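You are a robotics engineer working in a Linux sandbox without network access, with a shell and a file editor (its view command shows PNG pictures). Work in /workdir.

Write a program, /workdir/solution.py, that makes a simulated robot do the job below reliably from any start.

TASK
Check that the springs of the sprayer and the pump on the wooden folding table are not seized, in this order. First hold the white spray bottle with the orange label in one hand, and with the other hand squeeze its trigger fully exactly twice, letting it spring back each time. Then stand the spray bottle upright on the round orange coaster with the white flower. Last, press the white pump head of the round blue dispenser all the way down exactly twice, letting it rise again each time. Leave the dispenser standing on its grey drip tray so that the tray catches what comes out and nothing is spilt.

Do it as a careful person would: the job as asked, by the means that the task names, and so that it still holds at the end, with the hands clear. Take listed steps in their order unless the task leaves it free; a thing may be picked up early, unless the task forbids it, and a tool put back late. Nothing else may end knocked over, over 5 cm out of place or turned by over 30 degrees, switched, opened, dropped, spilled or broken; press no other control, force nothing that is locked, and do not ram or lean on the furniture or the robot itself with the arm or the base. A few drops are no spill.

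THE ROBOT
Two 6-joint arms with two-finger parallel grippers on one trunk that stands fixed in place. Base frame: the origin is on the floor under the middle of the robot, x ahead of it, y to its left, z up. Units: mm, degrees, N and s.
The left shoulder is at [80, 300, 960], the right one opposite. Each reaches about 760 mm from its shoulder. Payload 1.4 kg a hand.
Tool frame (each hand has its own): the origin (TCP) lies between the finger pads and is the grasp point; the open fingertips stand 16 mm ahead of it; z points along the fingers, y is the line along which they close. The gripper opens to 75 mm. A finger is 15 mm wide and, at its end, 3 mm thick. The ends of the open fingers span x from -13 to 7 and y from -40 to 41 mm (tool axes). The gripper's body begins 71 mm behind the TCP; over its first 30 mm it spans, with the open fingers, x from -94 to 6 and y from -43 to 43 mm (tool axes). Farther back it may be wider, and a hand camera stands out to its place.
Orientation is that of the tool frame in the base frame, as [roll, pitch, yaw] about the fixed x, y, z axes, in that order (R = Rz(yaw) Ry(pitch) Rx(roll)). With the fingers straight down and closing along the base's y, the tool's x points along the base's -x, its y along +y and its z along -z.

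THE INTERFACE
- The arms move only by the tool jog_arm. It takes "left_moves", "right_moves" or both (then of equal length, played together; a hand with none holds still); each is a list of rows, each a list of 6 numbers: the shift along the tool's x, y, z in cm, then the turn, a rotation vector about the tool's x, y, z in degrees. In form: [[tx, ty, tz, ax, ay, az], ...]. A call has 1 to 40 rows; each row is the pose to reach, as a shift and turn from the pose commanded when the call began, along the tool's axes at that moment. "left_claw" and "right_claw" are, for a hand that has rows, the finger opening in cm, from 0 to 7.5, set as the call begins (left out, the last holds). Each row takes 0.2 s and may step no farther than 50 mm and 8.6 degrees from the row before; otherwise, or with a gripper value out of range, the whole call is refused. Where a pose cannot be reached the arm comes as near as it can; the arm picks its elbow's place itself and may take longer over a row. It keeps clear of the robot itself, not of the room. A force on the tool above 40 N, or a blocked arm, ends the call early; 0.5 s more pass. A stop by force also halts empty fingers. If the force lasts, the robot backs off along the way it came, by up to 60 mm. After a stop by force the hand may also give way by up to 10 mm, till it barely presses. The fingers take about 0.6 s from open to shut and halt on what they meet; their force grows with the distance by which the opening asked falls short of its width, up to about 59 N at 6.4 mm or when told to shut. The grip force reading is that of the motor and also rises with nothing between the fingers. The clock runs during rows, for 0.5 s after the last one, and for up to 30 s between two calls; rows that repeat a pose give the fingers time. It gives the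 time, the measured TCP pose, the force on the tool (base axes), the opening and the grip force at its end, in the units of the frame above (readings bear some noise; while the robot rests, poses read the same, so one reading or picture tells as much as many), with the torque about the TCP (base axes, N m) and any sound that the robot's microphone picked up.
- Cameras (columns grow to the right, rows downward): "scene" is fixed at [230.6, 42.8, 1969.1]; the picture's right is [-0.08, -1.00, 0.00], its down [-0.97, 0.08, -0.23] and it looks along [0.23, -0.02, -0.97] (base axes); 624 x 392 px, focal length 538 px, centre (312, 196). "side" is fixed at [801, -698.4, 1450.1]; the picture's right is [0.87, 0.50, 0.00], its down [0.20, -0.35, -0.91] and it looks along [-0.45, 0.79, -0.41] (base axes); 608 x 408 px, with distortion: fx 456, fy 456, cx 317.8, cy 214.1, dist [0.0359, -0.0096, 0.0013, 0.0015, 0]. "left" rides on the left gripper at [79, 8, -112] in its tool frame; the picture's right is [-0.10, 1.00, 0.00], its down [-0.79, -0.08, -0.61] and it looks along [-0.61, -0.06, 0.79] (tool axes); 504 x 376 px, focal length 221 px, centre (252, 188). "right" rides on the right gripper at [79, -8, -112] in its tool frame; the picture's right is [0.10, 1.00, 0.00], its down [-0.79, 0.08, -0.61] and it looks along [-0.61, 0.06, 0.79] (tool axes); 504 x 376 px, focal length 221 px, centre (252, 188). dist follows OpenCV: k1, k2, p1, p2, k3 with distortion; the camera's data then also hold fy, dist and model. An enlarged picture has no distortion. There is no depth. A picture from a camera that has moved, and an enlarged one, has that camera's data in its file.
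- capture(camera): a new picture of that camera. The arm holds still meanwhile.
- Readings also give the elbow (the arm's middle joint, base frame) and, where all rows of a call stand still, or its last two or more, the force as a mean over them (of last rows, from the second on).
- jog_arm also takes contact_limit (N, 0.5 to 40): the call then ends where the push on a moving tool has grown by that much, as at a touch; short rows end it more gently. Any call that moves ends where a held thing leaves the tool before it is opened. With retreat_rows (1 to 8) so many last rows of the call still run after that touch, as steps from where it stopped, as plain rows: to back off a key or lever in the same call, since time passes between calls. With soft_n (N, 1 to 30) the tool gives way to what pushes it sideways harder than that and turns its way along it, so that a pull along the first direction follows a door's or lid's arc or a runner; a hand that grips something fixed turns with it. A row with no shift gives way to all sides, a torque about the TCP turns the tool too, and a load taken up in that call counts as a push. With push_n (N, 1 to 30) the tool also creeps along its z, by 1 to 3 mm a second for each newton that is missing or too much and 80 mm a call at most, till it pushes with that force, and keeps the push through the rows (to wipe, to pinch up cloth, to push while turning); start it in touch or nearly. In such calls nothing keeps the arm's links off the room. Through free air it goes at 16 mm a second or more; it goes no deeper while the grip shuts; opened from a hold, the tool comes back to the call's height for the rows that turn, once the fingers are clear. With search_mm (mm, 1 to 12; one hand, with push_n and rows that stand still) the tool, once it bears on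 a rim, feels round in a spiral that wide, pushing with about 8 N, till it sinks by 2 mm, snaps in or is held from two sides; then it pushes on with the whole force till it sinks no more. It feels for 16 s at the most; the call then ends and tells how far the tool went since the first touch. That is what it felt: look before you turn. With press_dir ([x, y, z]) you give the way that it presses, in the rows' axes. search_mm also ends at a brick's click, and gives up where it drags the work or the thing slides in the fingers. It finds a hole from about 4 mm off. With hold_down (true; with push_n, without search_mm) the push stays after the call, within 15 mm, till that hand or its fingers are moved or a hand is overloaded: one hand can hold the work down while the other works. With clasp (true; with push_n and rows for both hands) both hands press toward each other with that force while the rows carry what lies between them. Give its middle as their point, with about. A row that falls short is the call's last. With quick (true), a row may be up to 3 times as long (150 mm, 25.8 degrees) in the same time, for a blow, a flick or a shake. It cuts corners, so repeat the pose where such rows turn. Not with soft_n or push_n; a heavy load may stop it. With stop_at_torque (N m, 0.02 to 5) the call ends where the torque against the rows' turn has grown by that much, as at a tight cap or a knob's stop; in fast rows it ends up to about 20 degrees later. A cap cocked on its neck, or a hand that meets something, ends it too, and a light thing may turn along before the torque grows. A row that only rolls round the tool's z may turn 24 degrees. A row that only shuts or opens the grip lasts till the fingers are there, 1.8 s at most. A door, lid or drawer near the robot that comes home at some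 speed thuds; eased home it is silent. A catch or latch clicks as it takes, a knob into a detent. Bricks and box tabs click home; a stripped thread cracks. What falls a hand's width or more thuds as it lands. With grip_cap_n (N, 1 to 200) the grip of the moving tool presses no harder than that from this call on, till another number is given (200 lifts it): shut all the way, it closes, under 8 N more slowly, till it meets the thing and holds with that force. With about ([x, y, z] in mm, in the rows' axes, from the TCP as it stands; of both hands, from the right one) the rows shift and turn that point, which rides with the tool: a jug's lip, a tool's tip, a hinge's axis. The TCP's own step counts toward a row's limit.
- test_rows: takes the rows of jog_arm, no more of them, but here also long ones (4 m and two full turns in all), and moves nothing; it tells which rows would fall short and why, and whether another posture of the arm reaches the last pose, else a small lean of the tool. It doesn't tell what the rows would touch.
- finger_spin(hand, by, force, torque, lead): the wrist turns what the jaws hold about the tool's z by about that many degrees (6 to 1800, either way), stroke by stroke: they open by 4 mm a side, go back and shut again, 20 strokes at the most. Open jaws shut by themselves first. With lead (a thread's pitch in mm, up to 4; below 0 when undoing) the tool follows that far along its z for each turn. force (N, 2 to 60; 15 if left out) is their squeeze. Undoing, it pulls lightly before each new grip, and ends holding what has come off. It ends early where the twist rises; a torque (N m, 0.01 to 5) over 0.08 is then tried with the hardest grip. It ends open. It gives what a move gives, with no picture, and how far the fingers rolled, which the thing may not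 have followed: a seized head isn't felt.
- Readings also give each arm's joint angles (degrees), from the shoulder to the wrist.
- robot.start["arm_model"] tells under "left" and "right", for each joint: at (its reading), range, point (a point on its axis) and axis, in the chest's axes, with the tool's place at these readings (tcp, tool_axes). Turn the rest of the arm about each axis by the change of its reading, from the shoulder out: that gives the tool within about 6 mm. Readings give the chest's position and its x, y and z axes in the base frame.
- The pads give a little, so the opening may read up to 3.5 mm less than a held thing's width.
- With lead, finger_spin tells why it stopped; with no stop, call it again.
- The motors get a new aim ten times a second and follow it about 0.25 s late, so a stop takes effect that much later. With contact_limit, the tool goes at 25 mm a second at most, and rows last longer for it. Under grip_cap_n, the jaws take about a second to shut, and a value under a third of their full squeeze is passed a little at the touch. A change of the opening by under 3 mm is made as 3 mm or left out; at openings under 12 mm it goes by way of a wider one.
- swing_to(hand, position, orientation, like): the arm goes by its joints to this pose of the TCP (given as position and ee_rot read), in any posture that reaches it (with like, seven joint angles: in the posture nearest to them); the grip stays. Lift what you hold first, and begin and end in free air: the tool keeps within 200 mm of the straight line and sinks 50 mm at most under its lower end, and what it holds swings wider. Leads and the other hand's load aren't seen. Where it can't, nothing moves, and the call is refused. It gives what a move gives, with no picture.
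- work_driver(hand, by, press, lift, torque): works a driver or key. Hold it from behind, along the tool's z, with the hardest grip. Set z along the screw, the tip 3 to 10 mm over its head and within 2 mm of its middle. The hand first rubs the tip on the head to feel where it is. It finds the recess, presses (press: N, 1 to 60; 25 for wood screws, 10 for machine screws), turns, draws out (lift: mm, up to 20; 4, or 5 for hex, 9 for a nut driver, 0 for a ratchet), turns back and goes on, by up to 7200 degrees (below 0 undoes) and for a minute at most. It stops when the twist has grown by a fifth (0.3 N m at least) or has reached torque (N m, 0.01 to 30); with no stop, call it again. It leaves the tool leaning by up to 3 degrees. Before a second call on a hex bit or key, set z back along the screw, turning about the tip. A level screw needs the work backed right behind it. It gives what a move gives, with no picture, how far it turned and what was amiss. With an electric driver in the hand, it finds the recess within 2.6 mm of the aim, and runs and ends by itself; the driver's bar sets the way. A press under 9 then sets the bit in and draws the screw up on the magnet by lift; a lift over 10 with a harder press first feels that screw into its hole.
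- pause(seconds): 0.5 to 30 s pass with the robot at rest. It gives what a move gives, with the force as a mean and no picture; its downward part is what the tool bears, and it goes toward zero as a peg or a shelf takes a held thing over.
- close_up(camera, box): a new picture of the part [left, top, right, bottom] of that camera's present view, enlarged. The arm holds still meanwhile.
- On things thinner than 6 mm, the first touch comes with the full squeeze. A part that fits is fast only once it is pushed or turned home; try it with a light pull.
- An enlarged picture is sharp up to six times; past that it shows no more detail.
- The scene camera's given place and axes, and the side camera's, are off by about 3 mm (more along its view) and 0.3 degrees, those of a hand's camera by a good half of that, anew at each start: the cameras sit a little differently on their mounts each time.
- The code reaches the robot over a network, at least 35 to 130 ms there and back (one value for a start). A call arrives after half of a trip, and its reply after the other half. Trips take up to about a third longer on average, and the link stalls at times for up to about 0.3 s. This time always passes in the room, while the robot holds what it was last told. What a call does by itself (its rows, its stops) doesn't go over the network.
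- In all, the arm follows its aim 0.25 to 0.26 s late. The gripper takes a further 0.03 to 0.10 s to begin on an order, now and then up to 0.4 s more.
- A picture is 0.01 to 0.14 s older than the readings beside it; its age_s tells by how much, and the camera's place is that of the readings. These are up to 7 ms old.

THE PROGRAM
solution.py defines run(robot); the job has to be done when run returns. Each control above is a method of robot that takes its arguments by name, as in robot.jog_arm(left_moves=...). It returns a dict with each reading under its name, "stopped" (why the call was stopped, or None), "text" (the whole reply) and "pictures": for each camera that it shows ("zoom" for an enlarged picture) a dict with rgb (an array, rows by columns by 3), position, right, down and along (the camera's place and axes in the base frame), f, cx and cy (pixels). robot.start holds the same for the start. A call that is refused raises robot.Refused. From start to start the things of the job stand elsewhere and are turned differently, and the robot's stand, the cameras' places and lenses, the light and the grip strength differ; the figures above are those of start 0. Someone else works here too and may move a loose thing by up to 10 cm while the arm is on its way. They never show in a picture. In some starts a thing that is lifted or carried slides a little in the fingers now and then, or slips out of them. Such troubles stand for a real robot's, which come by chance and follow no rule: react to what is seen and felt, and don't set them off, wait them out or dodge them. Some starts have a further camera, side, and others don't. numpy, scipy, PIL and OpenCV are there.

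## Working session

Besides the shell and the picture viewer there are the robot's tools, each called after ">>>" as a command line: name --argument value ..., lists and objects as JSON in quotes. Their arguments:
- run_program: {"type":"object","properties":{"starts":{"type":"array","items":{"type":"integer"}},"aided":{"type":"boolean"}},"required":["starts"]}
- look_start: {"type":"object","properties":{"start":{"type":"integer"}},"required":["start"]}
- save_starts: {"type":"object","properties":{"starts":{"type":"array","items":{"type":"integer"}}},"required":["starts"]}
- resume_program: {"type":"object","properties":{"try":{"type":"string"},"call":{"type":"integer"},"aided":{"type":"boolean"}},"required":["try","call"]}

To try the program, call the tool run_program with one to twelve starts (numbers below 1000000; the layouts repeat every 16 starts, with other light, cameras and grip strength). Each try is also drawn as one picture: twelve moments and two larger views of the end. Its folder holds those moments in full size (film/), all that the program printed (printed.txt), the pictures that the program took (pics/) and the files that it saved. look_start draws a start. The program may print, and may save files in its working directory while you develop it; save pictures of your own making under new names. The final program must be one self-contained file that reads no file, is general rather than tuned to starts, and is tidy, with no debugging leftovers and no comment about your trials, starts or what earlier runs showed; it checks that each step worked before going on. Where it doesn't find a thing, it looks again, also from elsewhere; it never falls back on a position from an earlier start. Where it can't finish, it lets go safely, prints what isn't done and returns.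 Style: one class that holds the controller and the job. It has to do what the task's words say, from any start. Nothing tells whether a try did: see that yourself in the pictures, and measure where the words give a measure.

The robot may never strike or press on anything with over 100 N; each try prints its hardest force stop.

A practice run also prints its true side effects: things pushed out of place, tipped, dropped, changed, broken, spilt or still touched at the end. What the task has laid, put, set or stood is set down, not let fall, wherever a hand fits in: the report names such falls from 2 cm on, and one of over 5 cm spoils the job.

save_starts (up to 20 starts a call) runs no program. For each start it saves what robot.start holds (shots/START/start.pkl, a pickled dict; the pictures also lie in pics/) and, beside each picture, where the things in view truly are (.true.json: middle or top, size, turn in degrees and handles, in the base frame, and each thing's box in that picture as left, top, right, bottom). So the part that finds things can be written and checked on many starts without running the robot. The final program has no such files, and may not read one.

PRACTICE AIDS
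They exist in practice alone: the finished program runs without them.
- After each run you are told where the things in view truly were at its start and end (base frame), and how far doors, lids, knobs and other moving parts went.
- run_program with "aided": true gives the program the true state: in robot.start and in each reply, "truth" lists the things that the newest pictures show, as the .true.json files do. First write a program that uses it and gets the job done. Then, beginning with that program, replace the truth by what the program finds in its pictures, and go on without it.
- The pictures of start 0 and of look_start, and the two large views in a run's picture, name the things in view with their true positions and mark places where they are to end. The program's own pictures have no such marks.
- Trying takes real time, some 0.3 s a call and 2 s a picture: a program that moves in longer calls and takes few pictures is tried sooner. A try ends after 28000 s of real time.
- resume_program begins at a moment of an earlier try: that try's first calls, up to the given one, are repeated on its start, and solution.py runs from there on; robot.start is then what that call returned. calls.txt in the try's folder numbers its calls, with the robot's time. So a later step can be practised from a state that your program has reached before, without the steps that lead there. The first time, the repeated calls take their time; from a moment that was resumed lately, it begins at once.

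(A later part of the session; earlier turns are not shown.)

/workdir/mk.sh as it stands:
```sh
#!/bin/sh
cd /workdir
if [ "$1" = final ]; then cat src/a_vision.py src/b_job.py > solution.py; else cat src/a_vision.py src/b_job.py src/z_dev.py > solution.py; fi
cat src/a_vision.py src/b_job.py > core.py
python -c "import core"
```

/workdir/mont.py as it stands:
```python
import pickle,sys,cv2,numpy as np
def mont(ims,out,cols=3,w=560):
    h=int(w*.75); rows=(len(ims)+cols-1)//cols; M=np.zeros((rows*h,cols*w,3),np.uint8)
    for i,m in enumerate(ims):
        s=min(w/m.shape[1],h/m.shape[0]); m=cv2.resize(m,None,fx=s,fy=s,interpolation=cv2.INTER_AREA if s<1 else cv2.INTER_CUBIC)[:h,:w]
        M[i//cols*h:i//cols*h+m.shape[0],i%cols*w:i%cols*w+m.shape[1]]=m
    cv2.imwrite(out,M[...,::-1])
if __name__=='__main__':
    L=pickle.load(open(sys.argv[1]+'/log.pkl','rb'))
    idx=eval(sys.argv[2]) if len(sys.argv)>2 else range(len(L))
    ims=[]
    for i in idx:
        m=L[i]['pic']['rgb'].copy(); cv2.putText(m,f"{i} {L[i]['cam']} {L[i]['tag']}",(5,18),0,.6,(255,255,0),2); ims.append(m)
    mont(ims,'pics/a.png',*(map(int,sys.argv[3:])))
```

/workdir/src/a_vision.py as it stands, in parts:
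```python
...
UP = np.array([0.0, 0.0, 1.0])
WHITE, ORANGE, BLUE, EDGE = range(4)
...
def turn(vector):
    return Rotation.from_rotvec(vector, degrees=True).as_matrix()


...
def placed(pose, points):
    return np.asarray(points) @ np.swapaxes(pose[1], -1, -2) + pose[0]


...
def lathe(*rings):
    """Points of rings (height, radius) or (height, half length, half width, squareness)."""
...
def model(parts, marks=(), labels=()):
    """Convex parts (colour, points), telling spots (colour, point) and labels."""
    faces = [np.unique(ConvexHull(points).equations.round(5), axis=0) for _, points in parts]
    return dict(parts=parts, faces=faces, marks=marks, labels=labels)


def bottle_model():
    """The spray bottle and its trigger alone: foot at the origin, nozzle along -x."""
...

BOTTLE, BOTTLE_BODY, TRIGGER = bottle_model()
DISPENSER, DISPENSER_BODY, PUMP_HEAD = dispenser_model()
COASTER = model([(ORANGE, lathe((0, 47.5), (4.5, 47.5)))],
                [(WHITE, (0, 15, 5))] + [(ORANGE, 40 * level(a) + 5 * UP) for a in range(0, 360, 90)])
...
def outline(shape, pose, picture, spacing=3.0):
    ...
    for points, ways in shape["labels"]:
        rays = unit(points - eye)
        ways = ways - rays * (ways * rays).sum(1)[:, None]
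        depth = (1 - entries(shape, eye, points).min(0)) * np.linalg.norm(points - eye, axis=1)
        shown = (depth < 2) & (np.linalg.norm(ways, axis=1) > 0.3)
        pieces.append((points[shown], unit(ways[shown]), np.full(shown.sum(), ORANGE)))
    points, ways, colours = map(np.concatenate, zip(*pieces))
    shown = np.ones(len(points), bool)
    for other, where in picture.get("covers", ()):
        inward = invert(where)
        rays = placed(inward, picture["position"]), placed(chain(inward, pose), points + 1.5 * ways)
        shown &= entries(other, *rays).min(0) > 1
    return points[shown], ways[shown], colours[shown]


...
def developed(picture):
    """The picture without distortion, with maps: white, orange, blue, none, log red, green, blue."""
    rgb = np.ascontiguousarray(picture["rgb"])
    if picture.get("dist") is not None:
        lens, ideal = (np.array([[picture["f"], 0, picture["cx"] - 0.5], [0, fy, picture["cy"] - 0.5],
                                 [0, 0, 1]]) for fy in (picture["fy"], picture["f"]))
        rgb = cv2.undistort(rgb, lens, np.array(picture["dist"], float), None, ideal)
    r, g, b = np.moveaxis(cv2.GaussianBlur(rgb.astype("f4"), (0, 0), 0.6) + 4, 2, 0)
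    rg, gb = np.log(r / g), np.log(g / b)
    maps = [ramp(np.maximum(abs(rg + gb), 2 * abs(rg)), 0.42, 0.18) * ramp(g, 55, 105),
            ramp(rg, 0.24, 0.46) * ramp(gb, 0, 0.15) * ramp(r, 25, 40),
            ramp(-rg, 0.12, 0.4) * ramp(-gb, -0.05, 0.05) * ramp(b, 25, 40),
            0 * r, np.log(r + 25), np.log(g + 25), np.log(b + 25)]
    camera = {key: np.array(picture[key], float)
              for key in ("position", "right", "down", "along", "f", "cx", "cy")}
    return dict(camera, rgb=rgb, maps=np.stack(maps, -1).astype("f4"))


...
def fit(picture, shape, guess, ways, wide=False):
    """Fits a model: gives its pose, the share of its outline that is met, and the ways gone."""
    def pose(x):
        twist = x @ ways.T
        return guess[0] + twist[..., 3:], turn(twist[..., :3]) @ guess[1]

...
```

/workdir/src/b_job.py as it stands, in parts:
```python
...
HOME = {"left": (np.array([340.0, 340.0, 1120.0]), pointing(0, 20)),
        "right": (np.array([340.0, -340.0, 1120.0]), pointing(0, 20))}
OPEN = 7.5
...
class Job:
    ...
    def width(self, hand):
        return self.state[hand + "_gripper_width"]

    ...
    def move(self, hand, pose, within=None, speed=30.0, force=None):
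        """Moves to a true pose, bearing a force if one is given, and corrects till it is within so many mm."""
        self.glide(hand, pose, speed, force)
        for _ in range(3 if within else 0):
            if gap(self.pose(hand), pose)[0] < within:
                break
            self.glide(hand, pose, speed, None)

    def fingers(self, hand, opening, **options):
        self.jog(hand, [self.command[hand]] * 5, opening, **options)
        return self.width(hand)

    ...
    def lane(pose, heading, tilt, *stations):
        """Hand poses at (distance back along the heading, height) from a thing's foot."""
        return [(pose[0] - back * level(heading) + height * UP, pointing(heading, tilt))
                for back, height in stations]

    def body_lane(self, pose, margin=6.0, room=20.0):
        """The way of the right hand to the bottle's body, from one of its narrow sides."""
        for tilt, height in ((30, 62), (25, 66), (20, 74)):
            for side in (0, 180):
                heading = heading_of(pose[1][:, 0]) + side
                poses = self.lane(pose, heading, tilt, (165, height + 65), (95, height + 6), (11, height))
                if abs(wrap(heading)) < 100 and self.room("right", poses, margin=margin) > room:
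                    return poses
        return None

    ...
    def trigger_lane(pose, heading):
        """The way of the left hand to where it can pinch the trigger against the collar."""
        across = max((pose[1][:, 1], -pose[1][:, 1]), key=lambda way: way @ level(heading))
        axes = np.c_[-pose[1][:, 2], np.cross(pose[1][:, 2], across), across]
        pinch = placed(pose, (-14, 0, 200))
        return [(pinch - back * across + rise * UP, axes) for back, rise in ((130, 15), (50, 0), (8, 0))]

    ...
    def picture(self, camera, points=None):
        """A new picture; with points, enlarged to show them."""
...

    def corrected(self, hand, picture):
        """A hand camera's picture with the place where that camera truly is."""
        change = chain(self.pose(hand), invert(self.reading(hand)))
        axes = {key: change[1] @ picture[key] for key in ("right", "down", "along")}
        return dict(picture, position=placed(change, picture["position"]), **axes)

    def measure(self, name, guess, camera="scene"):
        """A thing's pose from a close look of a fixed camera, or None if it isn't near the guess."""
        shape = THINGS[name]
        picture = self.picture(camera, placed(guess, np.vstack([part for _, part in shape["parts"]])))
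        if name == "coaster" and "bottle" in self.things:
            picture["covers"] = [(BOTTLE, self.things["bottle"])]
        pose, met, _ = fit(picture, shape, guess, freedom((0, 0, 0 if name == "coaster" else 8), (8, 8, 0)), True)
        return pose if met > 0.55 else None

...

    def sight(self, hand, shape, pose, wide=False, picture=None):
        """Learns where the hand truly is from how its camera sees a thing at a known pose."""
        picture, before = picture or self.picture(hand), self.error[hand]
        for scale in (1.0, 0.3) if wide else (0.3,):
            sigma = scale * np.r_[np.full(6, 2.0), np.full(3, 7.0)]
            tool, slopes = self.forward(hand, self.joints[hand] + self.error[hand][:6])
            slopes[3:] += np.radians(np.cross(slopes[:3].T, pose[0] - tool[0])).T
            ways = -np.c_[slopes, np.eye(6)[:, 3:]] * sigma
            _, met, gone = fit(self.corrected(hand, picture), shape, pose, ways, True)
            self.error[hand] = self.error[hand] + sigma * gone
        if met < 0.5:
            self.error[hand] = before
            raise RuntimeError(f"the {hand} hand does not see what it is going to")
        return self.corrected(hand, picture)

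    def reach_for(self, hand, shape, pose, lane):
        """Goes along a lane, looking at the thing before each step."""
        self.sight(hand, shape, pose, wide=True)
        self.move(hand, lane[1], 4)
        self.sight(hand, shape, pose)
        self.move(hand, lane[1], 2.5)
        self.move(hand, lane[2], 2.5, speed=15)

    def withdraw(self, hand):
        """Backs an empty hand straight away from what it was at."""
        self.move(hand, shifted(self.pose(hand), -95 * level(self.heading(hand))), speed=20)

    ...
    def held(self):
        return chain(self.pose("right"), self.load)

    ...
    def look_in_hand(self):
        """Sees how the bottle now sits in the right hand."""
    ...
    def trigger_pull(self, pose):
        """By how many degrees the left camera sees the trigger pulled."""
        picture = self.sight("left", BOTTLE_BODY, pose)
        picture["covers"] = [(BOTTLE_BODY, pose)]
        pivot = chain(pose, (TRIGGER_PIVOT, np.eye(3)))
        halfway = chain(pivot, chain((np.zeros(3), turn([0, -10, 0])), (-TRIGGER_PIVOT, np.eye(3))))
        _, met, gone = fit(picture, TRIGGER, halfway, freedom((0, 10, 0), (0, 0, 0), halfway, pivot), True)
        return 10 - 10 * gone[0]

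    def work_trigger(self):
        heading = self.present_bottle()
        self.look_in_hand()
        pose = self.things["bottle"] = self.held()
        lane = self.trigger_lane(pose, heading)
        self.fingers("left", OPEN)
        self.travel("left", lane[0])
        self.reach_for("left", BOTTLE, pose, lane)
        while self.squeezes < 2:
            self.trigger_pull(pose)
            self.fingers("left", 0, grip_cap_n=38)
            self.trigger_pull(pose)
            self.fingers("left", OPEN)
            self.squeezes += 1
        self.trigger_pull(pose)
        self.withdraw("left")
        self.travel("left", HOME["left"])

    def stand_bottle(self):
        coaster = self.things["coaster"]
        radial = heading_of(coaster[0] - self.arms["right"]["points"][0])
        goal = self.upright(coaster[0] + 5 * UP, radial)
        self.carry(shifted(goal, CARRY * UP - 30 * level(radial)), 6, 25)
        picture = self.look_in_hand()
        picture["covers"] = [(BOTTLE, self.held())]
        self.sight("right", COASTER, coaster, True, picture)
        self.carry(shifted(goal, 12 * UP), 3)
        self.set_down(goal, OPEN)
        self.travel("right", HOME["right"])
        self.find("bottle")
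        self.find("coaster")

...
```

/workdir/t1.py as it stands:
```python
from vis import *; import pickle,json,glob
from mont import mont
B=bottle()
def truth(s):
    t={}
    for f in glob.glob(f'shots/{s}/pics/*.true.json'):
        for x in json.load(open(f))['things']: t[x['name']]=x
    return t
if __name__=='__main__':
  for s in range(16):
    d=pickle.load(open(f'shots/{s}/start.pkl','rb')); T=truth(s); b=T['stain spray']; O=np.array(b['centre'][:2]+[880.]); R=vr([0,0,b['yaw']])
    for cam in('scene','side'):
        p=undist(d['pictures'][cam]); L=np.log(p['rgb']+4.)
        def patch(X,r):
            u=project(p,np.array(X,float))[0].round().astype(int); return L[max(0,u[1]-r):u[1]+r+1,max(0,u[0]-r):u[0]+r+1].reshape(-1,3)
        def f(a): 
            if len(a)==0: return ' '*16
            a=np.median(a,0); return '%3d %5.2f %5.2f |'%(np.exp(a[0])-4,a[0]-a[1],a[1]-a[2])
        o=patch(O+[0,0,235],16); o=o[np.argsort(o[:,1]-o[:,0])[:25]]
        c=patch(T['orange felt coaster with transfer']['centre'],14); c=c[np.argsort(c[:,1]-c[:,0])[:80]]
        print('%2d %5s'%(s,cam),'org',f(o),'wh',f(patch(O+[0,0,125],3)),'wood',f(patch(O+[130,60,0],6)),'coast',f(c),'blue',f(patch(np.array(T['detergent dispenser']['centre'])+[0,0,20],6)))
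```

```bash
cd /workdir && cat src/z_dev.py && cat cov.py && cat show.py && cat plan.py && ls runs
```

```text
import pickle, traceback, sys, time
LOG = []; TXT = open('dev.txt', 'w'); _fit = fit
def say(*a): print(*a, file=TXT, flush=True)
def r1(v): return np.round(np.asarray(v, float), 1).tolist()
def fit(picture, shape, guess, ways, wide=False):
    out = _fit(picture, shape, guess, ways, wide)
    if LOG:
        rim = outline(shape, out[0], picture)
        LOG[-1]['fits'].append(dict(px=project(picture, placed(out[0], rim[0]))[0], col=rim[2], met=out[1], guess=guess, pose=out[0], ways=ways, wide=wide, kind=len(shape['parts']),
                                    cam={k: v for k, v in picture.items() if k not in ('rgb', 'maps')}))
    say('      fit#%d %s met %.2f' % (len(LOG) - 1, sys._getframe(1).f_code.co_name, out[1]), 'd', r1(out[0][0] - guess[0]), r1(turn_of(out[0][1] @ guess[1].T)), '|x| %.1f' % np.linalg.norm(out[2]))
    return out
def who():
    f = sys._getframe(2); n = []
    while f and len(n) < 4:
        if f.f_code.co_name not in ('jog', 'picture', 'run', 'move', 'glide', 'carry', 'work', 'attempt', '<genexpr>', '<listcomp>', 'g'): n.append(f.f_code.co_name)
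        if f.f_code.co_name == 'run': break
        f = f.f_back
    return '<'.join(n[:2])
class Dev(Job):
    T = {}; S = {}; calls = 0
    def tell(self, reply):
        self.calls += 1
        for t in reply.get('truth', []):
            n = t['name']; v = r1(t['centre']) + [t.get('yaw'), t.get('tilt'), t.get('now')]
            if any(k in n for k in ('spray', 'coaster', 'detergent', 'odds')) and self.T.get(n) != v:
                if 'trigger' in n or 'pump' in n:
                    if abs((self.T.get(n, [0])[-1] or 0) - (v[-1] or 0)) > 1.5: say('        TRUE', n, v[-1])
                elif n not in self.S or np.abs(np.subtract(self.S[n], v[:5])).max() > 2: say('        TRUE', n[:14], v[:5]); self.S[n] = v[:5]
                self.T[n] = v
    def jog(self, hand, command, *a, **k):
        want = self.forward(hand, command[-1])[0]
        out = super().jog(hand, command, *a, **k); s = self.state; p = self.pose(hand)
        say('%3d %5.1f %s %s' % (self.calls + 1, s['time'], hand[0].upper(), who()), r1(p[0]), 'h%.0f t%.1f' % (heading_of(p[1][:, 2]), -np.degrees(np.arcsin(p[1][2, 2]))),
            'b%.1f' % self.borne(hand), 'F', np.round(s[hand + '_force']).astype(int).tolist(), 'w', s[hand + '_gripper_width'], s[hand + '_finger_force'], out or '', s.get('sound') or '')
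        self.tell(s); return out
    def picture(self, camera, *a, **k):
        p = super().picture(camera, *a, **k)
        LOG.append(dict(cam=camera, tag=who(), pic={k: v for k, v in p.items() if k != 'maps'}, fits=[], T=dict(self.T), things=dict(self.things), load=self.load,
                        poses={h: self.pose(h) for h in HOME}, read={h: self.reading(h) for h in HOME}, joints=dict(self.joints), error=dict(self.error)))
        return p
    def trigger_pull(self, *a):
        v = super().trigger_pull(*a); say('      PULL', r1(v), 'true', self.T.get('stain spray trigger', [0])[-1]); return v
    def pump_depth(self, *a):
        v = super().pump_depth(*a); say('      DEPTH', r1(v), 'true', self.T.get('detergent pump', [0])[-1], 'b%.1f' % self.borne('left'), 'most %.1f' % self.strength(self.joints['left'])); return v
class Wrap:
    def __init__(s, r): s.r = r; s.start = r.start; s.Refused = r.Refused; s.job = None
    def __getattr__(s, n):
        def g(**k):
            o = getattr(s.r, n)(**k)
            if n != 'jog_arm': s.job.tell(o)
            return o
        return g
def run(robot):
    w = Wrap(robot); w.job = j = Dev(w); j.tell(robot.start); j.calls = 0; t0 = time.process_time()
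    try: j.run()
    except Exception: say(traceback.format_exc()); print(traceback.format_exc()[-300:])
    say('cpu', time.process_time() - t0)
    pickle.dump(LOG, open('log.pkl', 'wb'))
from core import *; import pickle
from mont import mont
def gripper(width):
    w=width/2
    finger=[(x,y,z) for x,z,t in ((7.5,17,3.5),(-6,17,3.5),(7.5,-50,27),(-53,-40,20),(-94,-58,30),(-94,-71,30),(7.5,-71,30)) for y in (w-1,w+t)]
    palm=[(x,y,z) for x in (-94,8) for y in (-46,46) for z in (-101,-68)]
    motor=lathe((-200,36),(-101,36))+(-44,0,0)
    return model([(EDGE,np.array(finger)*(1,s,1)) for s in (-1,1)]+[(EDGE,np.array(palm,float)),(EDGE,motor)])
if __name__=='__main__':
  ims=[]
  for run,i,ws in (('012_start4',13,(75,56.7)),('012_start6',14,(75,56.2)),('012_start4',12,(75,56.7)),('012_start8',9,(75,32)),('007_start4',21,(0,75)),('012_start6',15,(75,56.2))):
    e=pickle.load(open(f'runs/{run}/log.pkl','rb'))[i]; h=e['cam']; p=e['pic']
    ch=chain(e['poses'][h],invert(e['read'][h])) if not e['fits'] else None
    cam=e['fits'][0]['cam']; m=cv2.resize((255*(p['rgb']/255.)**.6).astype('u1'),None,fx=2,fy=2,interpolation=cv2.INTER_CUBIC)
    for hand,w in zip(('left','right'),ws):
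        if hand!=h and 'trig' not in str(e['tag']) and h=='right': continue
        if hand!=h and run.startswith('007'): continue
        for c,pts in gripper(w)['parts'][:3 if hand==h else 4]:
            X=placed(e['poses'][hand],pts); u,z=project(cam,X); u=u[z>8]
            cv2.polylines(m,[cv2.convexHull((u*2+.5).clip(-9999,9999).astype('i4'))],True,(255,0,0) if hand==h else (0,255,0),2)
    ims.append(m[::-1,::-1].copy())
  mont(ims,'pics/a.png',3,620)
import pickle,sys,cv2,numpy as np,glob
from mont import mont
def img(e,i,fit=True):
    m=cv2.resize(e['pic']['rgb'],None,fx=2,fy=2,interpolation=cv2.INTER_CUBIC)
    if e['fits'] and fit:
        f=e['fits'][-1]
        for u,c in zip((f['px'].clip(-999,9999)+.5)*2-.5,f['col']): cv2.circle(m,tuple(int(a*16) for a in u),24,[(255,0,255),(0,255,0),(255,255,0),(0,0,255)][c],-1,cv2.LINE_AA,4)
    if e['cam'] in('left','right'): m=m[::-1,::-1].copy()
    cv2.putText(m,f"{i} {e['cam']} {e['tag'][:28]} "+('%.2f'%e['fits'][-1]['met'] if e['fits'] else ''),(5,34),0,1.2,(255,255,0),3); return m
if __name__=='__main__':
    L=pickle.load(open(sorted(glob.glob('runs/'+sys.argv[1]))[-1]+'/log.pkl','rb'))
    idx=eval(sys.argv[2]) if len(sys.argv)>2 else range(len(L))
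    mont([img(L[i],i) for i in idx],'pics/a.png',*(map(int,sys.argv[3:])))
from core import *; import pickle,time
from t1 import truth
class R: pass
def job(s):
    r=R(); r.start=pickle.load(open(f'shots/{s}/start.pkl','rb')); j=Job(r); T=truth(s)
    P=lambda n,y=None:(np.r_[T[n]['centre'][:2],880.],turn((T[n]['yaw'] if y is None else y)*UP))
    j.things=dict(bottle=P('stain spray'),dispenser=P('detergent dispenser',-90))
    try: j.things['coaster']=P('orange felt coaster with transfer')
    except KeyError: j.things['coaster']=(np.array([450,-320,880.]),np.eye(3))
    return j
if __name__=='__main__':
  for s in range(16):
    j=job(s); t=time.time(); l=j.body_lane(j.things['bottle'])
    print(s,[j.things[n][0][:2].tolist() for n in THINGS],round(heading_of(j.things['bottle'][1][:,0])),l and (round(heading_of(l[0][1][:,2])),round(np.degrees(np.arcsin(l[0][1][2,2])))),round(time.time()-t,2))
002_start0
002_start11
003_start1
003_start13
003_start14
003_start4
004_start13
005_start13
005_start4
005_start6
006_start2
006_start8
007_start4
008_start4
008_start8
009_start5
010_start5
011_start5
012_start1
012_start4
012_start6
012_start8
```

View /workdir/start0/pics/000_side.png

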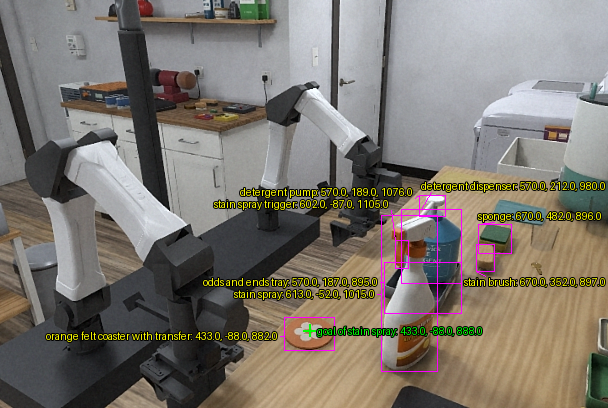

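```bash
cd /workdir && ls runs/012_start4 runs/012_start4/film | head -40; grep -v 'xxx' runs/012_start4/dev.txt | cut -c1-170 | tail -60; python plan.py
```

```text
runs/012_start4:
calls.txt
dev.txt
film
film.png
log.pkl
pics
printed.txt
solution.py

runs/012_start4/film:
00_0s.png
01_5s.png
02_8s.png
03_9s.png
04_9s.png
05_14s.png
06_19s.png
07_25s.png
08_30s.png
09_35s.png
10_41s.png
11_46s.png
 18  17.4 R reach_for<grasp [459.7, -90.6, 946.8] h39 t30.6 b0.6 F [1, -1, -3] w 74.9 0.0  
      fit#9 sight met 0.85 d [0.3, -2.1, 2.3] [-0.1, -0.2, -0.1] |x| 0.8
 20  18.5 R reach_for<grasp [460.9, -90.1, 951.1] h39 t29.4 b0.2 F [4, 2, 0] w 74.9 0.1  
 21  19.3 R reach_for<grasp [458.1, -92.3, 945.9] h40 t30.1 b0.0 F [0, 1, -1] w 74.9 0.0  
 22  20.0 R reach_for<grasp [459.8, -91.0, 948.9] h39 t29.9 b0.0 F [-3, -1, -2] w 74.9 0.0  
 23  21.8 R reach_for<grasp [525.1, -39.8, 949.1] h39 t28.9 b-0.6 F [-4, -3, 0] w 74.9 0.1  
 24  22.5 R reach_for<grasp [525.3, -37.7, 943.3] h39 t30.0 b-0.4 F [-5, -4, 0] w 74.9 0.0  
 25  24.7 R fingers<grasp [525.1, -36.9, 943.4] h39 t30.1 b-0.3 F [-5, -3, 0] w 56.7 32.5  
      fit#10 sight met 0.88 d [-2.4, -2.5, -1.6] [0.4, 0.7, -0.0] |x| 1.7
 27  26.1 R grasp<take_bottle [525.2, -34.6, 949.4] h39 t31.3 b5.4 F [-2, -2, -10] w 56.7 32.4  
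        TRUE stain spray [537.0, -32.0, 1016.0, -141.0, 3]
 28  26.9 R grasp<take_bottle [522.2, -36.3, 950.7] h39 t32.1 b7.0 F [6, 2, -10] w 56.7 32.1  
        TRUE stain spray [534.0, -34.0, 1017.0, -141.0, 4]
 29  27.6 R grasp<take_bottle [522.9, -36.1, 955.5] h39 t31.5 b8.3 F [6, 2, -9] w 56.7 32.8  
        TRUE stain spray [534.0, -33.0, 1021.0, -141.0, 3]
 30  28.4 R grasp<take_bottle [527.7, -33.3, 965.3] h39 t29.3 b7.9 F [-1, -2, -12] w 56.7 32.6  
        TRUE stain spray [536.0, -32.0, 1031.0, -141.0, 1]
      fit#11 look_in_hand met 0.84 d [0.0, 0.4, 0.6] [0.7, -0.4, 0.3] |x| 0.5
 32  30.2 R present_bottle<work_trigger [525.6, -37.5, 971.6] h54 t29.7 b7.2 F [-9, -3, -10] w 56.7 32.3  
        TRUE stain spray [531.0, -31.0, 1040.0, -125.0, 1]
 33  30.9 R present_bottle<work_trigger [527.8, -33.9, 964.1] h55 t30.8 b7.9 F [-2, -1, -7] w 56.7 32.7  
        TRUE stain spray [536.0, -29.0, 1031.0, -124.0, 2]
      fit#12 look_in_hand met 0.86 d [0.1, 0.4, -0.1] [-0.0, -0.1, -0.0] |x| 0.3
 35  32.8 L fingers<work_trigger [335.8, 340.4, 1114.8] h0 t20.7 b0.1 F [1, 0, 2] w 74.9 0.0  
 36  35.2 L travel<work_trigger [432.3, 56.6, 1109.7] h-33 t-0.0 b-0.1 F [-2, 1, 1] w 74.9 0.0  
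      fit#13 sight met 0.87 d [-4.5, -21.4, 33.0] [-5.0, -1.4, -0.5] |x| 2.2
      fit#13 sight met 0.88 d [-0.4, -2.2, -0.9] [-0.0, 0.1, -0.2] |x| 0.5
 38  37.3 L reach_for<work_trigger [497.2, 9.2, 1108.9] h-34 t-1.1 b-0.0 F [-5, 4, 1] w 74.9 0.1  
 39  38.0 L reach_for<work_trigger [500.7, 11.7, 1097.7] h-33 t-0.3 b-0.2 F [-1, 0, 1] w 74.9 0.0  
      fit#14 sight met 0.82 d [0.7, 3.6, -3.2] [0.2, 0.2, 0.2] |x| 0.7
 41  39.3 L reach_for<work_trigger [498.6, 9.3, 1096.0] h-34 t0.4 b0.2 F [3, -3, 0] w 74.9 0.0  
 42  40.1 L reach_for<work_trigger [498.8, 11.1, 1095.9] h-33 t0.1 b0.1 F [2, -2, 0] w 74.9 0.0  
 43  40.9 L reach_for<work_trigger [498.0, 11.9, 1098.9] h-33 t-0.2 b0.1 F [0, -1, 0] w 74.9 0.1  
 44  42.1 L reach_for<work_trigger [531.8, -10.1, 1104.9] h-34 t-0.9 b-0.1 F [-7, 4, -2] w 74.9 0.0  
 45  42.8 L reach_for<work_trigger [534.3, -13.1, 1099.9] h-33 t-0.2 b0.1 F [-1, 1, 1] w 74.9 0.0  
      fit#15 sight met 0.83 d [0.8, -4.4, -1.1] [-0.0, 0.2, -0.5] |x| 1.5
      fit#15 trigger_pull met 0.36 d [25.8, 38.8, -15.0] [9.3, -6.2, 0.0] |x| 1.1
      PULL -1.2 true -0.0
 47  45.8 L fingers<work_trigger [530.6, -11.9, 1100.8] h-33 t-0.3 b0.1 F [-3, 2, 1] w 52.8 35.2  
        TRUE stain spray trigger 20.0
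      fit#16 sight met 0.27 d [4.6, 1.2, 17.7] [-1.1, -1.6, 0.2] |x| 2.5
Traceback (most recent call last):
  File "solution.py", line 915, in run
    try: j.run()
         ~~~~~^^
  File "solution.py", line 851, in run
    self.work_trigger()
    ~~~~~~~~~~~~~~~~~^^
  File "solution.py", line 790, in work_trigger
    self.trigger_pull(pose)
    ~~~~~~~~~~~~~~~~~^^^^^^
  File "solution.py", line 902, in trigger_pull
    v = super().trigger_pull(*a); say('      PULL', r1(v), 'true', self.T.get('stain spray trigger', [0])[-1]); return v
  File "solution.py", line 772, in trigger_pull
    picture = self.sight("left", BOTTLE_BODY, pose)
  File "solution.py", line 669, in sight
    raise RuntimeError(f"the {hand} hand does not see what it is going to")
RuntimeError: the left hand does not see what it is going to

cpu 6.468215198999999
0 [[613.0, -52.0], [433.0, -88.0], [570.0, 212.0]] 73 (73, -30) 0.0
1 [[634.0, -95.0], [491.0, -368.0], [620.0, 167.0]] 94 None 0.03
2 [[637.0, -140.0], [627.0, -390.0], [670.0, 124.0]] 51 (51, -30) 0.0
3 [[570.0, -65.0], [565.0, -371.0], [620.0, 140.0]] -135 (45, -30) 0.0
4 [[535.0, -32.0], [525.0, -232.0], [620.0, 228.0]] -141 (39, -30) 0.0
5 [[537.0, 22.0], [457.0, -80.0], [559.0, 200.0]] 6 (6, -30) 0.0
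6 [[610.0, -32.0], [554.0, -250.0], [563.0, 150.0]] 7 (7, -25) 0.01
7 [[508.0, -79.0], [444.0, -324.0], [537.0, 200.0]] 3 (3, -30) 0.0
8 [[638.0, 5.0], [585.0, -251.0], [720.0, 240.0]] 135 None 0.01
9 [[532.0, -30.0], [449.0, -251.0], [570.0, 232.0]] -23 (-23, -30) 0.0
10 [[601.0, -11.0], [503.0, -258.0], [579.0, 200.0]] 103 None 0.01
11 [[514.0, -21.0], [596.0, -272.0], [620.0, 240.0]] 170 (-10, -30) 0.0
12 [[588.0, -157.0], [495.0, -294.0], [588.0, 150.0]] 76 None 0.01
13 [[654.0, -33.0], [520.0, -262.0], [670.0, 172.0]] 23 (23, -30) 0.0
14 [[489.0, -67.0], [473.0, -247.0], [576.0, 150.0]] -47 None 0.01
15 [[597.0, -86.0], [559.0, -247.0], [590.0, 150.0]] -133 (47, -30) 0.0
```

```bash
cd /workdir && cp src/b_job.py src/b_job_v1.py.txt && python - <<'E'
import re
a=open('src/a_vision.py').read()
a=a.replace('''BOTTLE, BOTTLE_BODY, TRIGGER = bottle_model()''','''def gripper_model(width):
    """The fingers, the palm and the motor of a hand, in its tool frame."""
    corners = [(7.5, 17, 3.5), (-6, 17, 3.5), (7.5, -50, 27), (-53, -40, 20),
               (-94, -58, 30), (-94, -71, 30), (7.5, -71, 30)]
    finger = np.array([(x, width / 2 + y, z) for x, z, thickness in corners for y in (-1, thickness)])
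    palm = np.array([(x, y, z) for x in (-94, 8) for y in (-46, 46) for z in (-101.0, -68.0)])
    motor = lathe((-200, 36), (-101, 36)) - (44, 0, 0)
    return model([(EDGE, part) for part in (finger, finger * (1, -1, 1), palm, motor)])


BOTTLE, BOTTLE_BODY, TRIGGER = bottle_model()''')
a=a.replace('''    for other, where in picture.get("covers", ()):''','''    for other, where in picture["covers"]:''')
a=a.replace('''    return dict(camera, rgb=rgb, maps=''','''    return dict(camera, covers=[], rgb=rgb, maps=''')
open('src/a_vision.py','w').write(a)
b=open('src/b_job.py').read()
b=b.replace('''        return dict(picture, position=placed(change, picture["position"]), **axes)
''','''        return dict(picture, position=placed(change, picture["position"]),
                    covers=[*self.grippers(), *covers], **axes)
''')
b=b.replace('''    def corrected(self, hand, picture):''','''    def grippers(self):
        return [(gripper_model(self.width(hand)), self.pose(hand)) for hand in HOME]

    def corrected(self, hand, picture, covers=()):''')
b=b.replace('''        if name == "coaster" and "bottle" in self.things:
            picture["covers"] = [(BOTTLE, self.things["bottle"])]
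''','''        picture["covers"] = self.grippers()
        if name == "coaster" and "bottle" in self.things:
            picture["covers"].append((BOTTLE, self.things["bottle"]))
''')
b=b.replace('''    def sight(self, hand, shape, pose, wide=False, picture=None):''','''    def sight(self, hand, shape, pose, wide=False, picture=None, covers=()):''')
b=b.replace('''fit(self.corrected(hand, picture), shape, pose, ways, True)
            self.error''','''fit(self.corrected(hand, picture, covers), shape, pose, ways, True)
            self.error''')
b=b.replace('''        for tilt, height in ((30, 62), (25, 66), (20, 74)):''','''        for tilt, height in ((27, 50), (23, 58), (19, 67)):''')
b=b.replace('''(95, height + 6), (11, height))''','''(95, height + 10), (12, height))''')
b=b.replace('''        axes = np.c_[-pose[1][:, 2], np.cross(pose[1][:, 2], across), across]
        pinch = placed(pose, (-14, 0, 200))
        return [(pinch - back * across + rise * UP, axes) for back, rise in ((130, 15), (50, 0), (8, 0))]''',
'''        axes = np.c_[-pose[1][:, 2], np.cross(pose[1][:, 2], across), across] @ turn([0, 6, 0])
        pinch = placed(pose, (-14, 0, 201))
        return [(pinch - back * across + rise * UP, axes) for back, rise in ((130, 15), (50, 0), (8, 0))]''')
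b=b.replace('''        picture["covers"] = [(BOTTLE_BODY, pose)]
''','''        picture["covers"].append((BOTTLE_BODY, pose))
''')
b=b.replace('''        self.reach_for("left", BOTTLE, pose, lane)
        while self.squeezes < 2:
            self.trigger_pull(pose)
            self.fingers("left", 0, grip_cap_n=38)
            self.trigger_pull(pose)
            self.fingers("left", OPEN)
            self.squeezes += 1
        self.trigger_pull(pose)
        self.withdraw("left")
''','''        self.sight("left", BOTTLE, pose, wide=True)
        self.move("left", lane[1], 4)
        self.trigger_pull(pose)
        while self.squeezes < 2:
            self.move("left", lane[1], 2.5)
            self.move("left", lane[2], 2.5, speed=15)
            self.fingers("left", 0, grip_cap_n=42)
            self.fingers("left", OPEN)
            self.squeezes += 1
            self.move("left", lane[1], speed=15)
            self.trigger_pull(pose)
        self.move("left", lane[0])
''')
b=b.replace('''        picture = self.look_in_hand()
        picture["covers"] = [(BOTTLE, self.held())]
        self.sight("right", COASTER, coaster, True, picture)
''','''        self.sight("right", COASTER, coaster, True, self.look_in_hand(), [(BOTTLE, self.held())])
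''')
open('src/b_job.py','w').write(b)
E
./mk.sh && python plan.py
```

```text
0 [[613.0, -52.0], [433.0, -88.0], [570.0, 212.0]] 73 (73, -27) 0.01
1 [[634.0, -95.0], [491.0, -368.0], [620.0, 167.0]] 94 None 0.03
2 [[637.0, -140.0], [627.0, -390.0], [670.0, 124.0]] 51 (51, -27) 0.0
3 [[570.0, -65.0], [565.0, -371.0], [620.0, 140.0]] -135 (45, -27) 0.0
4 [[535.0, -32.0], [525.0, -232.0], [620.0, 228.0]] -141 (39, -27) 0.0
5 [[537.0, 22.0], [457.0, -80.0], [559.0, 200.0]] 6 (6, -23) 0.01
6 [[610.0, -32.0], [554.0, -250.0], [563.0, 150.0]] 7 (7, -27) 0.0
7 [[508.0, -79.0], [444.0, -324.0], [537.0, 200.0]] 3 (3, -27) 0.0
8 [[638.0, 5.0], [585.0, -251.0], [720.0, 240.0]] 135 None 0.01
9 [[532.0, -30.0], [449.0, -251.0], [570.0, 232.0]] -23 (-23, -27) 0.01
10 [[601.0, -11.0], [503.0, -258.0], [579.0, 200.0]] 103 None 0.01
11 [[514.0, -21.0], [596.0, -272.0], [620.0, 240.0]] 170 (-10, -27) 0.0
12 [[588.0, -157.0], [495.0, -294.0], [588.0, 150.0]] 76 None 0.01
13 [[654.0, -33.0], [520.0, -262.0], [670.0, 172.0]] 23 (23, -27) 0.0
14 [[489.0, -67.0], [473.0, -247.0], [576.0, 150.0]] -47 None 0.01
15 [[597.0, -86.0], [559.0, -247.0], [590.0, 150.0]] -133 (47, -27) 0.0
```

>>> run_program --starts '[4,6,8]' --aided true

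```text
start 4: the program ran to its end; ended at 105 s after 109 calls; force stops 0; side effects: none; picture: runs/013_start4/film.png
truly, at the start (base frame, mm): stain spray middle [535.0, -32.0, 1015.0], turned -141.0 degrees; stain spray trigger middle [563.0, -9.0, 1105.0], turned to -0.0 degrees (shut 0.0, open 20.0); orange felt coaster with transfer middle [525.0, -232.0, 882.0], turned -29.0 degrees; detergent pump middle [620.0, 205.0, 1076.0], slid to -0.0 (shut 0.0, open 18.0); odds and ends tray middle [620.0, 203.0, 895.0], turned 90.0 degrees; detergent dispenser middle [620.0, 228.0, 980.0], turned 0.0 degrees; stain kit drawer middle [647.0, 360.0, 750.0], slid to 0.0 (shut 0.0, open 336.0); kitchen scale tare button middle [714.0, -257.0, 899.0], slid to -0.0 (shut 0.0, open 2.0); stain brush middle [720.0, 368.0, 897.0], turned -80.0 degrees; blue washcloth middle [543.0, -602.0, 883.0], its own corners [[436.0, -505.0, 883.0], [444.0, -703.0, 883.0], [643.0, -695.0, 884.0], [635.0, -498.0, 884.0]], 100% lying open; sock drawer middle [647.0, -80.0, 750.0], slid to -0.0 (shut 0.0, open 336.0); spare pacs drawer middle [647.0, -520.0, 750.0], slid to 0.0 (shut 0.0, open 336.0); sponge middle [720.0, 498.0, 896.0]; kitchen scale middle [800.0, -202.0, 889.0], turned -90.0 degrees; brass door key middle [835.0, 345.0, 881.0], turned -70.0 degrees
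truly, at the end (base frame, mm): stain spray middle [535.0, -231.0, 1020.0], turned -172.0 degrees; stain spray trigger middle [572.0, -225.0, 1110.0], turned to -0.0 degrees (shut 0.0, open 20.0); orange felt coaster with transfer middle [525.0, -232.0, 882.0], turned -29.0 degrees; detergent pump middle [620.0, 205.0, 1076.0], slid to -0.0 (shut 0.0, open 18.0); detergent dispenser middle [620.0, 228.0, 980.0], turned 0.0 degrees; odds and ends tray middle [620.0, 203.0, 895.0], turned 90.0 degrees; stain brush middle [720.0, 368.0, 897.0], turned -80.0 degrees; brass door key middle [835.0, 345.0, 881.0], turned -70.0 degrees; sponge middle [720.0, 498.0, 896.0]; blue washcloth middle [543.0, -602.0, 883.0], its own corners [[436.0, -505.0, 883.0], [444.0, -703.0, 883.0], [643.0, -695.0, 884.0], [635.0, -498.0, 884.0]], 100% lying open; dosing cup middle [830.0, 538.0, 910.0], turned -90.0 degrees; laundry soap bar middle [1000.0, 198.0, 898.0], turned -90.0 degrees; kitchen scale tare button middle [714.0, -257.0, 899.0], slid to -0.0 (shut 0.0, open 2.0); soap dish middle [1000.0, 198.0, 886.0], turned -90.0 degrees
truly, parts that move: stain spray trigger turns from 0 (shut) to 20 (open) degrees: -0 at the start, -0 to 20 on the way, -0 at the end; detergent pump slides from 0 (shut) to 18 (open) mm: -0 at the start, -0 to 18 on the way, -0 at the end; stain kit drawer slides from 0 (shut) to 336 (open) mm: 0 at the start, 0 to 0 on the way, 0 at the end; kitchen scale tare button slides from 0 (shut) to 2 (open) mm: -0 at the start, -0 to -0 on the way, -0 at the end; sock drawer slides from 0 (shut) to 336 (open) mm: -0 at the start, -0 to -0 on the way, -0 at the end; spare pacs drawer slides from 0 (shut) to 336 (open) mm: 0 at the start, 0 to 0 on the way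, 0 at the end
['left'])); return v
  File "solution.py", line 831, in pump_depth
    picture = self.sight("left", DISPENSER_BODY, pose)
  File "solution.py", line 684, in sight
    raise RuntimeError(f"the {hand} hand does not see what it is going to")
RuntimeError: the left hand does not see what it is going to

start 6: the program ran to its end; ended at 108 s after 102 calls; force stops 0; side effects: none; picture: runs/013_start6/film.png
truly, at the start (base frame, mm): stain spray middle [610.0, -32.0, 1015.0], turned 7.0 degrees; stain spray trigger middle [573.0, -37.0, 1105.0], turned to -0.0 degrees (shut 0.0, open 20.0); orange felt coaster with transfer middle [554.0, -250.0, 882.0], turned 105.0 degrees; detergent pump middle [563.0, 127.0, 1076.0], slid to -0.0 (shut 0.0, open 18.0); detergent dispenser middle [563.0, 150.0, 980.0], turned 0.0 degrees; odds and ends tray middle [563.0, 125.0, 895.0], turned 90.0 degrees; kitchen scale tare button middle [657.0, -335.0, 899.0], slid to -0.0 (shut 0.0, open 2.0); stain brush middle [663.0, 290.0, 897.0], turned -80.0 degrees; stain kit drawer middle [647.0, 310.0, 750.0], slid to 0.0 (shut 0.0, open 336.0); sponge middle [663.0, 420.0, 896.0]; sock drawer middle [647.0, -130.0, 750.0], slid to -0.0 (shut 0.0, open 336.0); kitchen scale middle [743.0, -280.0, 889.0], turned -90.0 degrees; blue washcloth middle [543.0, -652.0, 883.0], its own corners [[436.0, -555.0, 883.0], [444.0, -753.0, 883.0], [643.0, -745.0, 884.0], [635.0, -548.0, 884.0]], 100% lying open; spare pacs drawer middle [647.0, -570.0, 750.0], slid to 0.0 (shut 0.0, open 336.0); dosing cup middle [773.0, 460.0, 910.0], turned -90.0 degrees; brass door key middle [835.0, 295.0, 881.0], turned -70.0 degrees
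truly, at the end (base frame, mm): stain spray middle [558.0, -250.0, 1020.0], turned 5.0 degrees; stain spray trigger middle [521.0, -254.0, 1110.0], turned to -0.0 degrees (shut 0.0, open 20.0); orange felt coaster with transfer middle [554.0, -250.0, 882.0], turned 105.0 degrees; detergent pump middle [563.0, 127.0, 1076.0], slid to -0.0 (shut 0.0, open 18.0); detergent dispenser middle [563.0, 150.0, 980.0], turned 0.0 degrees; kitchen scale tare button middle [657.0, -335.0, 899.0], slid to -0.0 (shut 0.0, open 2.0); odds and ends tray middle [563.0, 125.0, 895.0], turned 90.0 degrees; stain brush middle [663.0, 290.0, 897.0], turned -80.0 degrees; blue washcloth middle [543.0, -652.0, 883.0], its own corners [[436.0, -555.0, 883.0], [444.0, -753.0, 883.0], [643.0, -745.0, 884.0], [635.0, -548.0, 884.0]], 100% lying open
truly, parts that move: stain spray trigger turns from 0 (shut) to 20 (open) degrees: -0 at the start, -0 to 20 on the way, -0 at the end; detergent pump slides from 0 (shut) to 18 (open) mm: -0 at the start, -0 to 17.9 on the way, -0 at the end; kitchen scale tare button slides from 0 (shut) to 2 (open) mm: -0 at the start, -0 to -0 on the way, -0 at the end; stain kit drawer slides from 0 (shut) to 336 (open) mm: 0 at the start, 0 to 0 on the way, 0 at the end; sock drawer slides from 0 (shut) to 336 (open) mm: -0 at the start, -0 to -0 on the way, -0 at the end; spare pacs drawer slides from 0 (shut) to 336 (open) mm: 0 at the start, 0 to 0 on the way, 0 at the end; clothes peg leg turns from 0 (shut) to 22 (open) degrees: -0 at the start, -0 to -0 on the way, -0 at the end; clothes peg leg turns from 0 (shut) to 22 (open) degrees: -0 at the start, -0 to -0 on the way, -0 at the end

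start 8: the program ran to its end; ended at 138 s after 119 calls; force stops 0; side effects: none; picture: runs/013_start8/film.png
truly, at the start (base frame, mm): stain spray middle [638.0, 5.0, 1015.0], turned 135.0 degrees; stain spray trigger middle [663.0, -21.0, 1105.0], turned to -0.0 degrees (shut 0.0, open 20.0); orange felt coaster with transfer middle [585.0, -251.0, 882.0], turned -31.0 degrees; detergent pump middle [720.0, 217.0, 1076.0], slid to -0.0 (shut 0.0, open 18.0); blue washcloth middle [643.0, -502.0, 883.0], its own corners [[536.0, -405.0, 883.0], [544.0, -603.0, 883.0], [743.0, -595.0, 884.0], [735.0, -398.0, 884.0]], 100% lying open; odds and ends tray middle [720.0, 215.0, 895.0], turned 90.0 degrees; detergent dispenser middle [720.0, 240.0, 980.0], turned 0.0 degrees; spare pacs drawer middle [747.0, -420.0, 750.0], slid to 0.0 (shut 0.0, open 336.0); stain kit drawer middle [747.0, 460.0, 750.0], slid to 0.0 (shut 0.0, open 336.0); kitchen scale tare button middle [814.0, -245.0, 899.0], slid to -0.0 (shut 0.0, open 2.0); stain brush middle [820.0, 380.0, 897.0], turned -80.0 degrees
truly, at the end (base frame, mm): stain spray middle [594.0, -250.0, 1020.0], turned -175.0 degrees; stain spray trigger middle [630.0, -247.0, 1110.0], turned to -0.0 degrees (shut 0.0, open 20.0); orange felt coaster with transfer middle [585.0, -251.0, 882.0], turned -31.0 degrees; detergent pump middle [720.0, 217.0, 1076.0], slid to -0.0 (shut 0.0, open 18.0); blue washcloth middle [643.0, -502.0, 883.0], its own corners [[536.0, -405.0, 883.0], [544.0, -603.0, 883.0], [743.0, -595.0, 884.0], [735.0, -398.0, 884.0]], 100% lying open
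truly, parts that move: stain spray trigger turns from 0 (shut) to 20 (open) degrees: -0 at the start, -0 to 20 on the way, -0 at the end; detergent pump slides from 0 (shut) to 18 (open) mm: -0 at the start, -0 to 0.6 on the way, -0 at the end; spare pacs drawer slides from 0 (shut) to 336 (open) mm: 0 at the start, 0 to 0 on the way, 0 at the end; stain kit drawer slides from 0 (shut) to 336 (open) mm: 0 at the start, 0 to 0 on the way, 0 at the end; kitchen scale tare button slides from 0 (shut) to 2 (open) mm: -0 at the start, -0 to -0 on the way, -0 at the end; sock drawer slides from 0 (shut) to 336 (open) mm: -0 at the start, -0 to -0 on the way, -0 at the end
['left'])); return v
  File "solution.py", line 831, in pump_depth
    picture = self.sight("left", DISPENSER_BODY, pose)
  File "solution.py", line 684, in sight
    raise RuntimeError(f"the {hand} hand does not see what it is going to")
RuntimeError: the left hand does not see what it is going to
```

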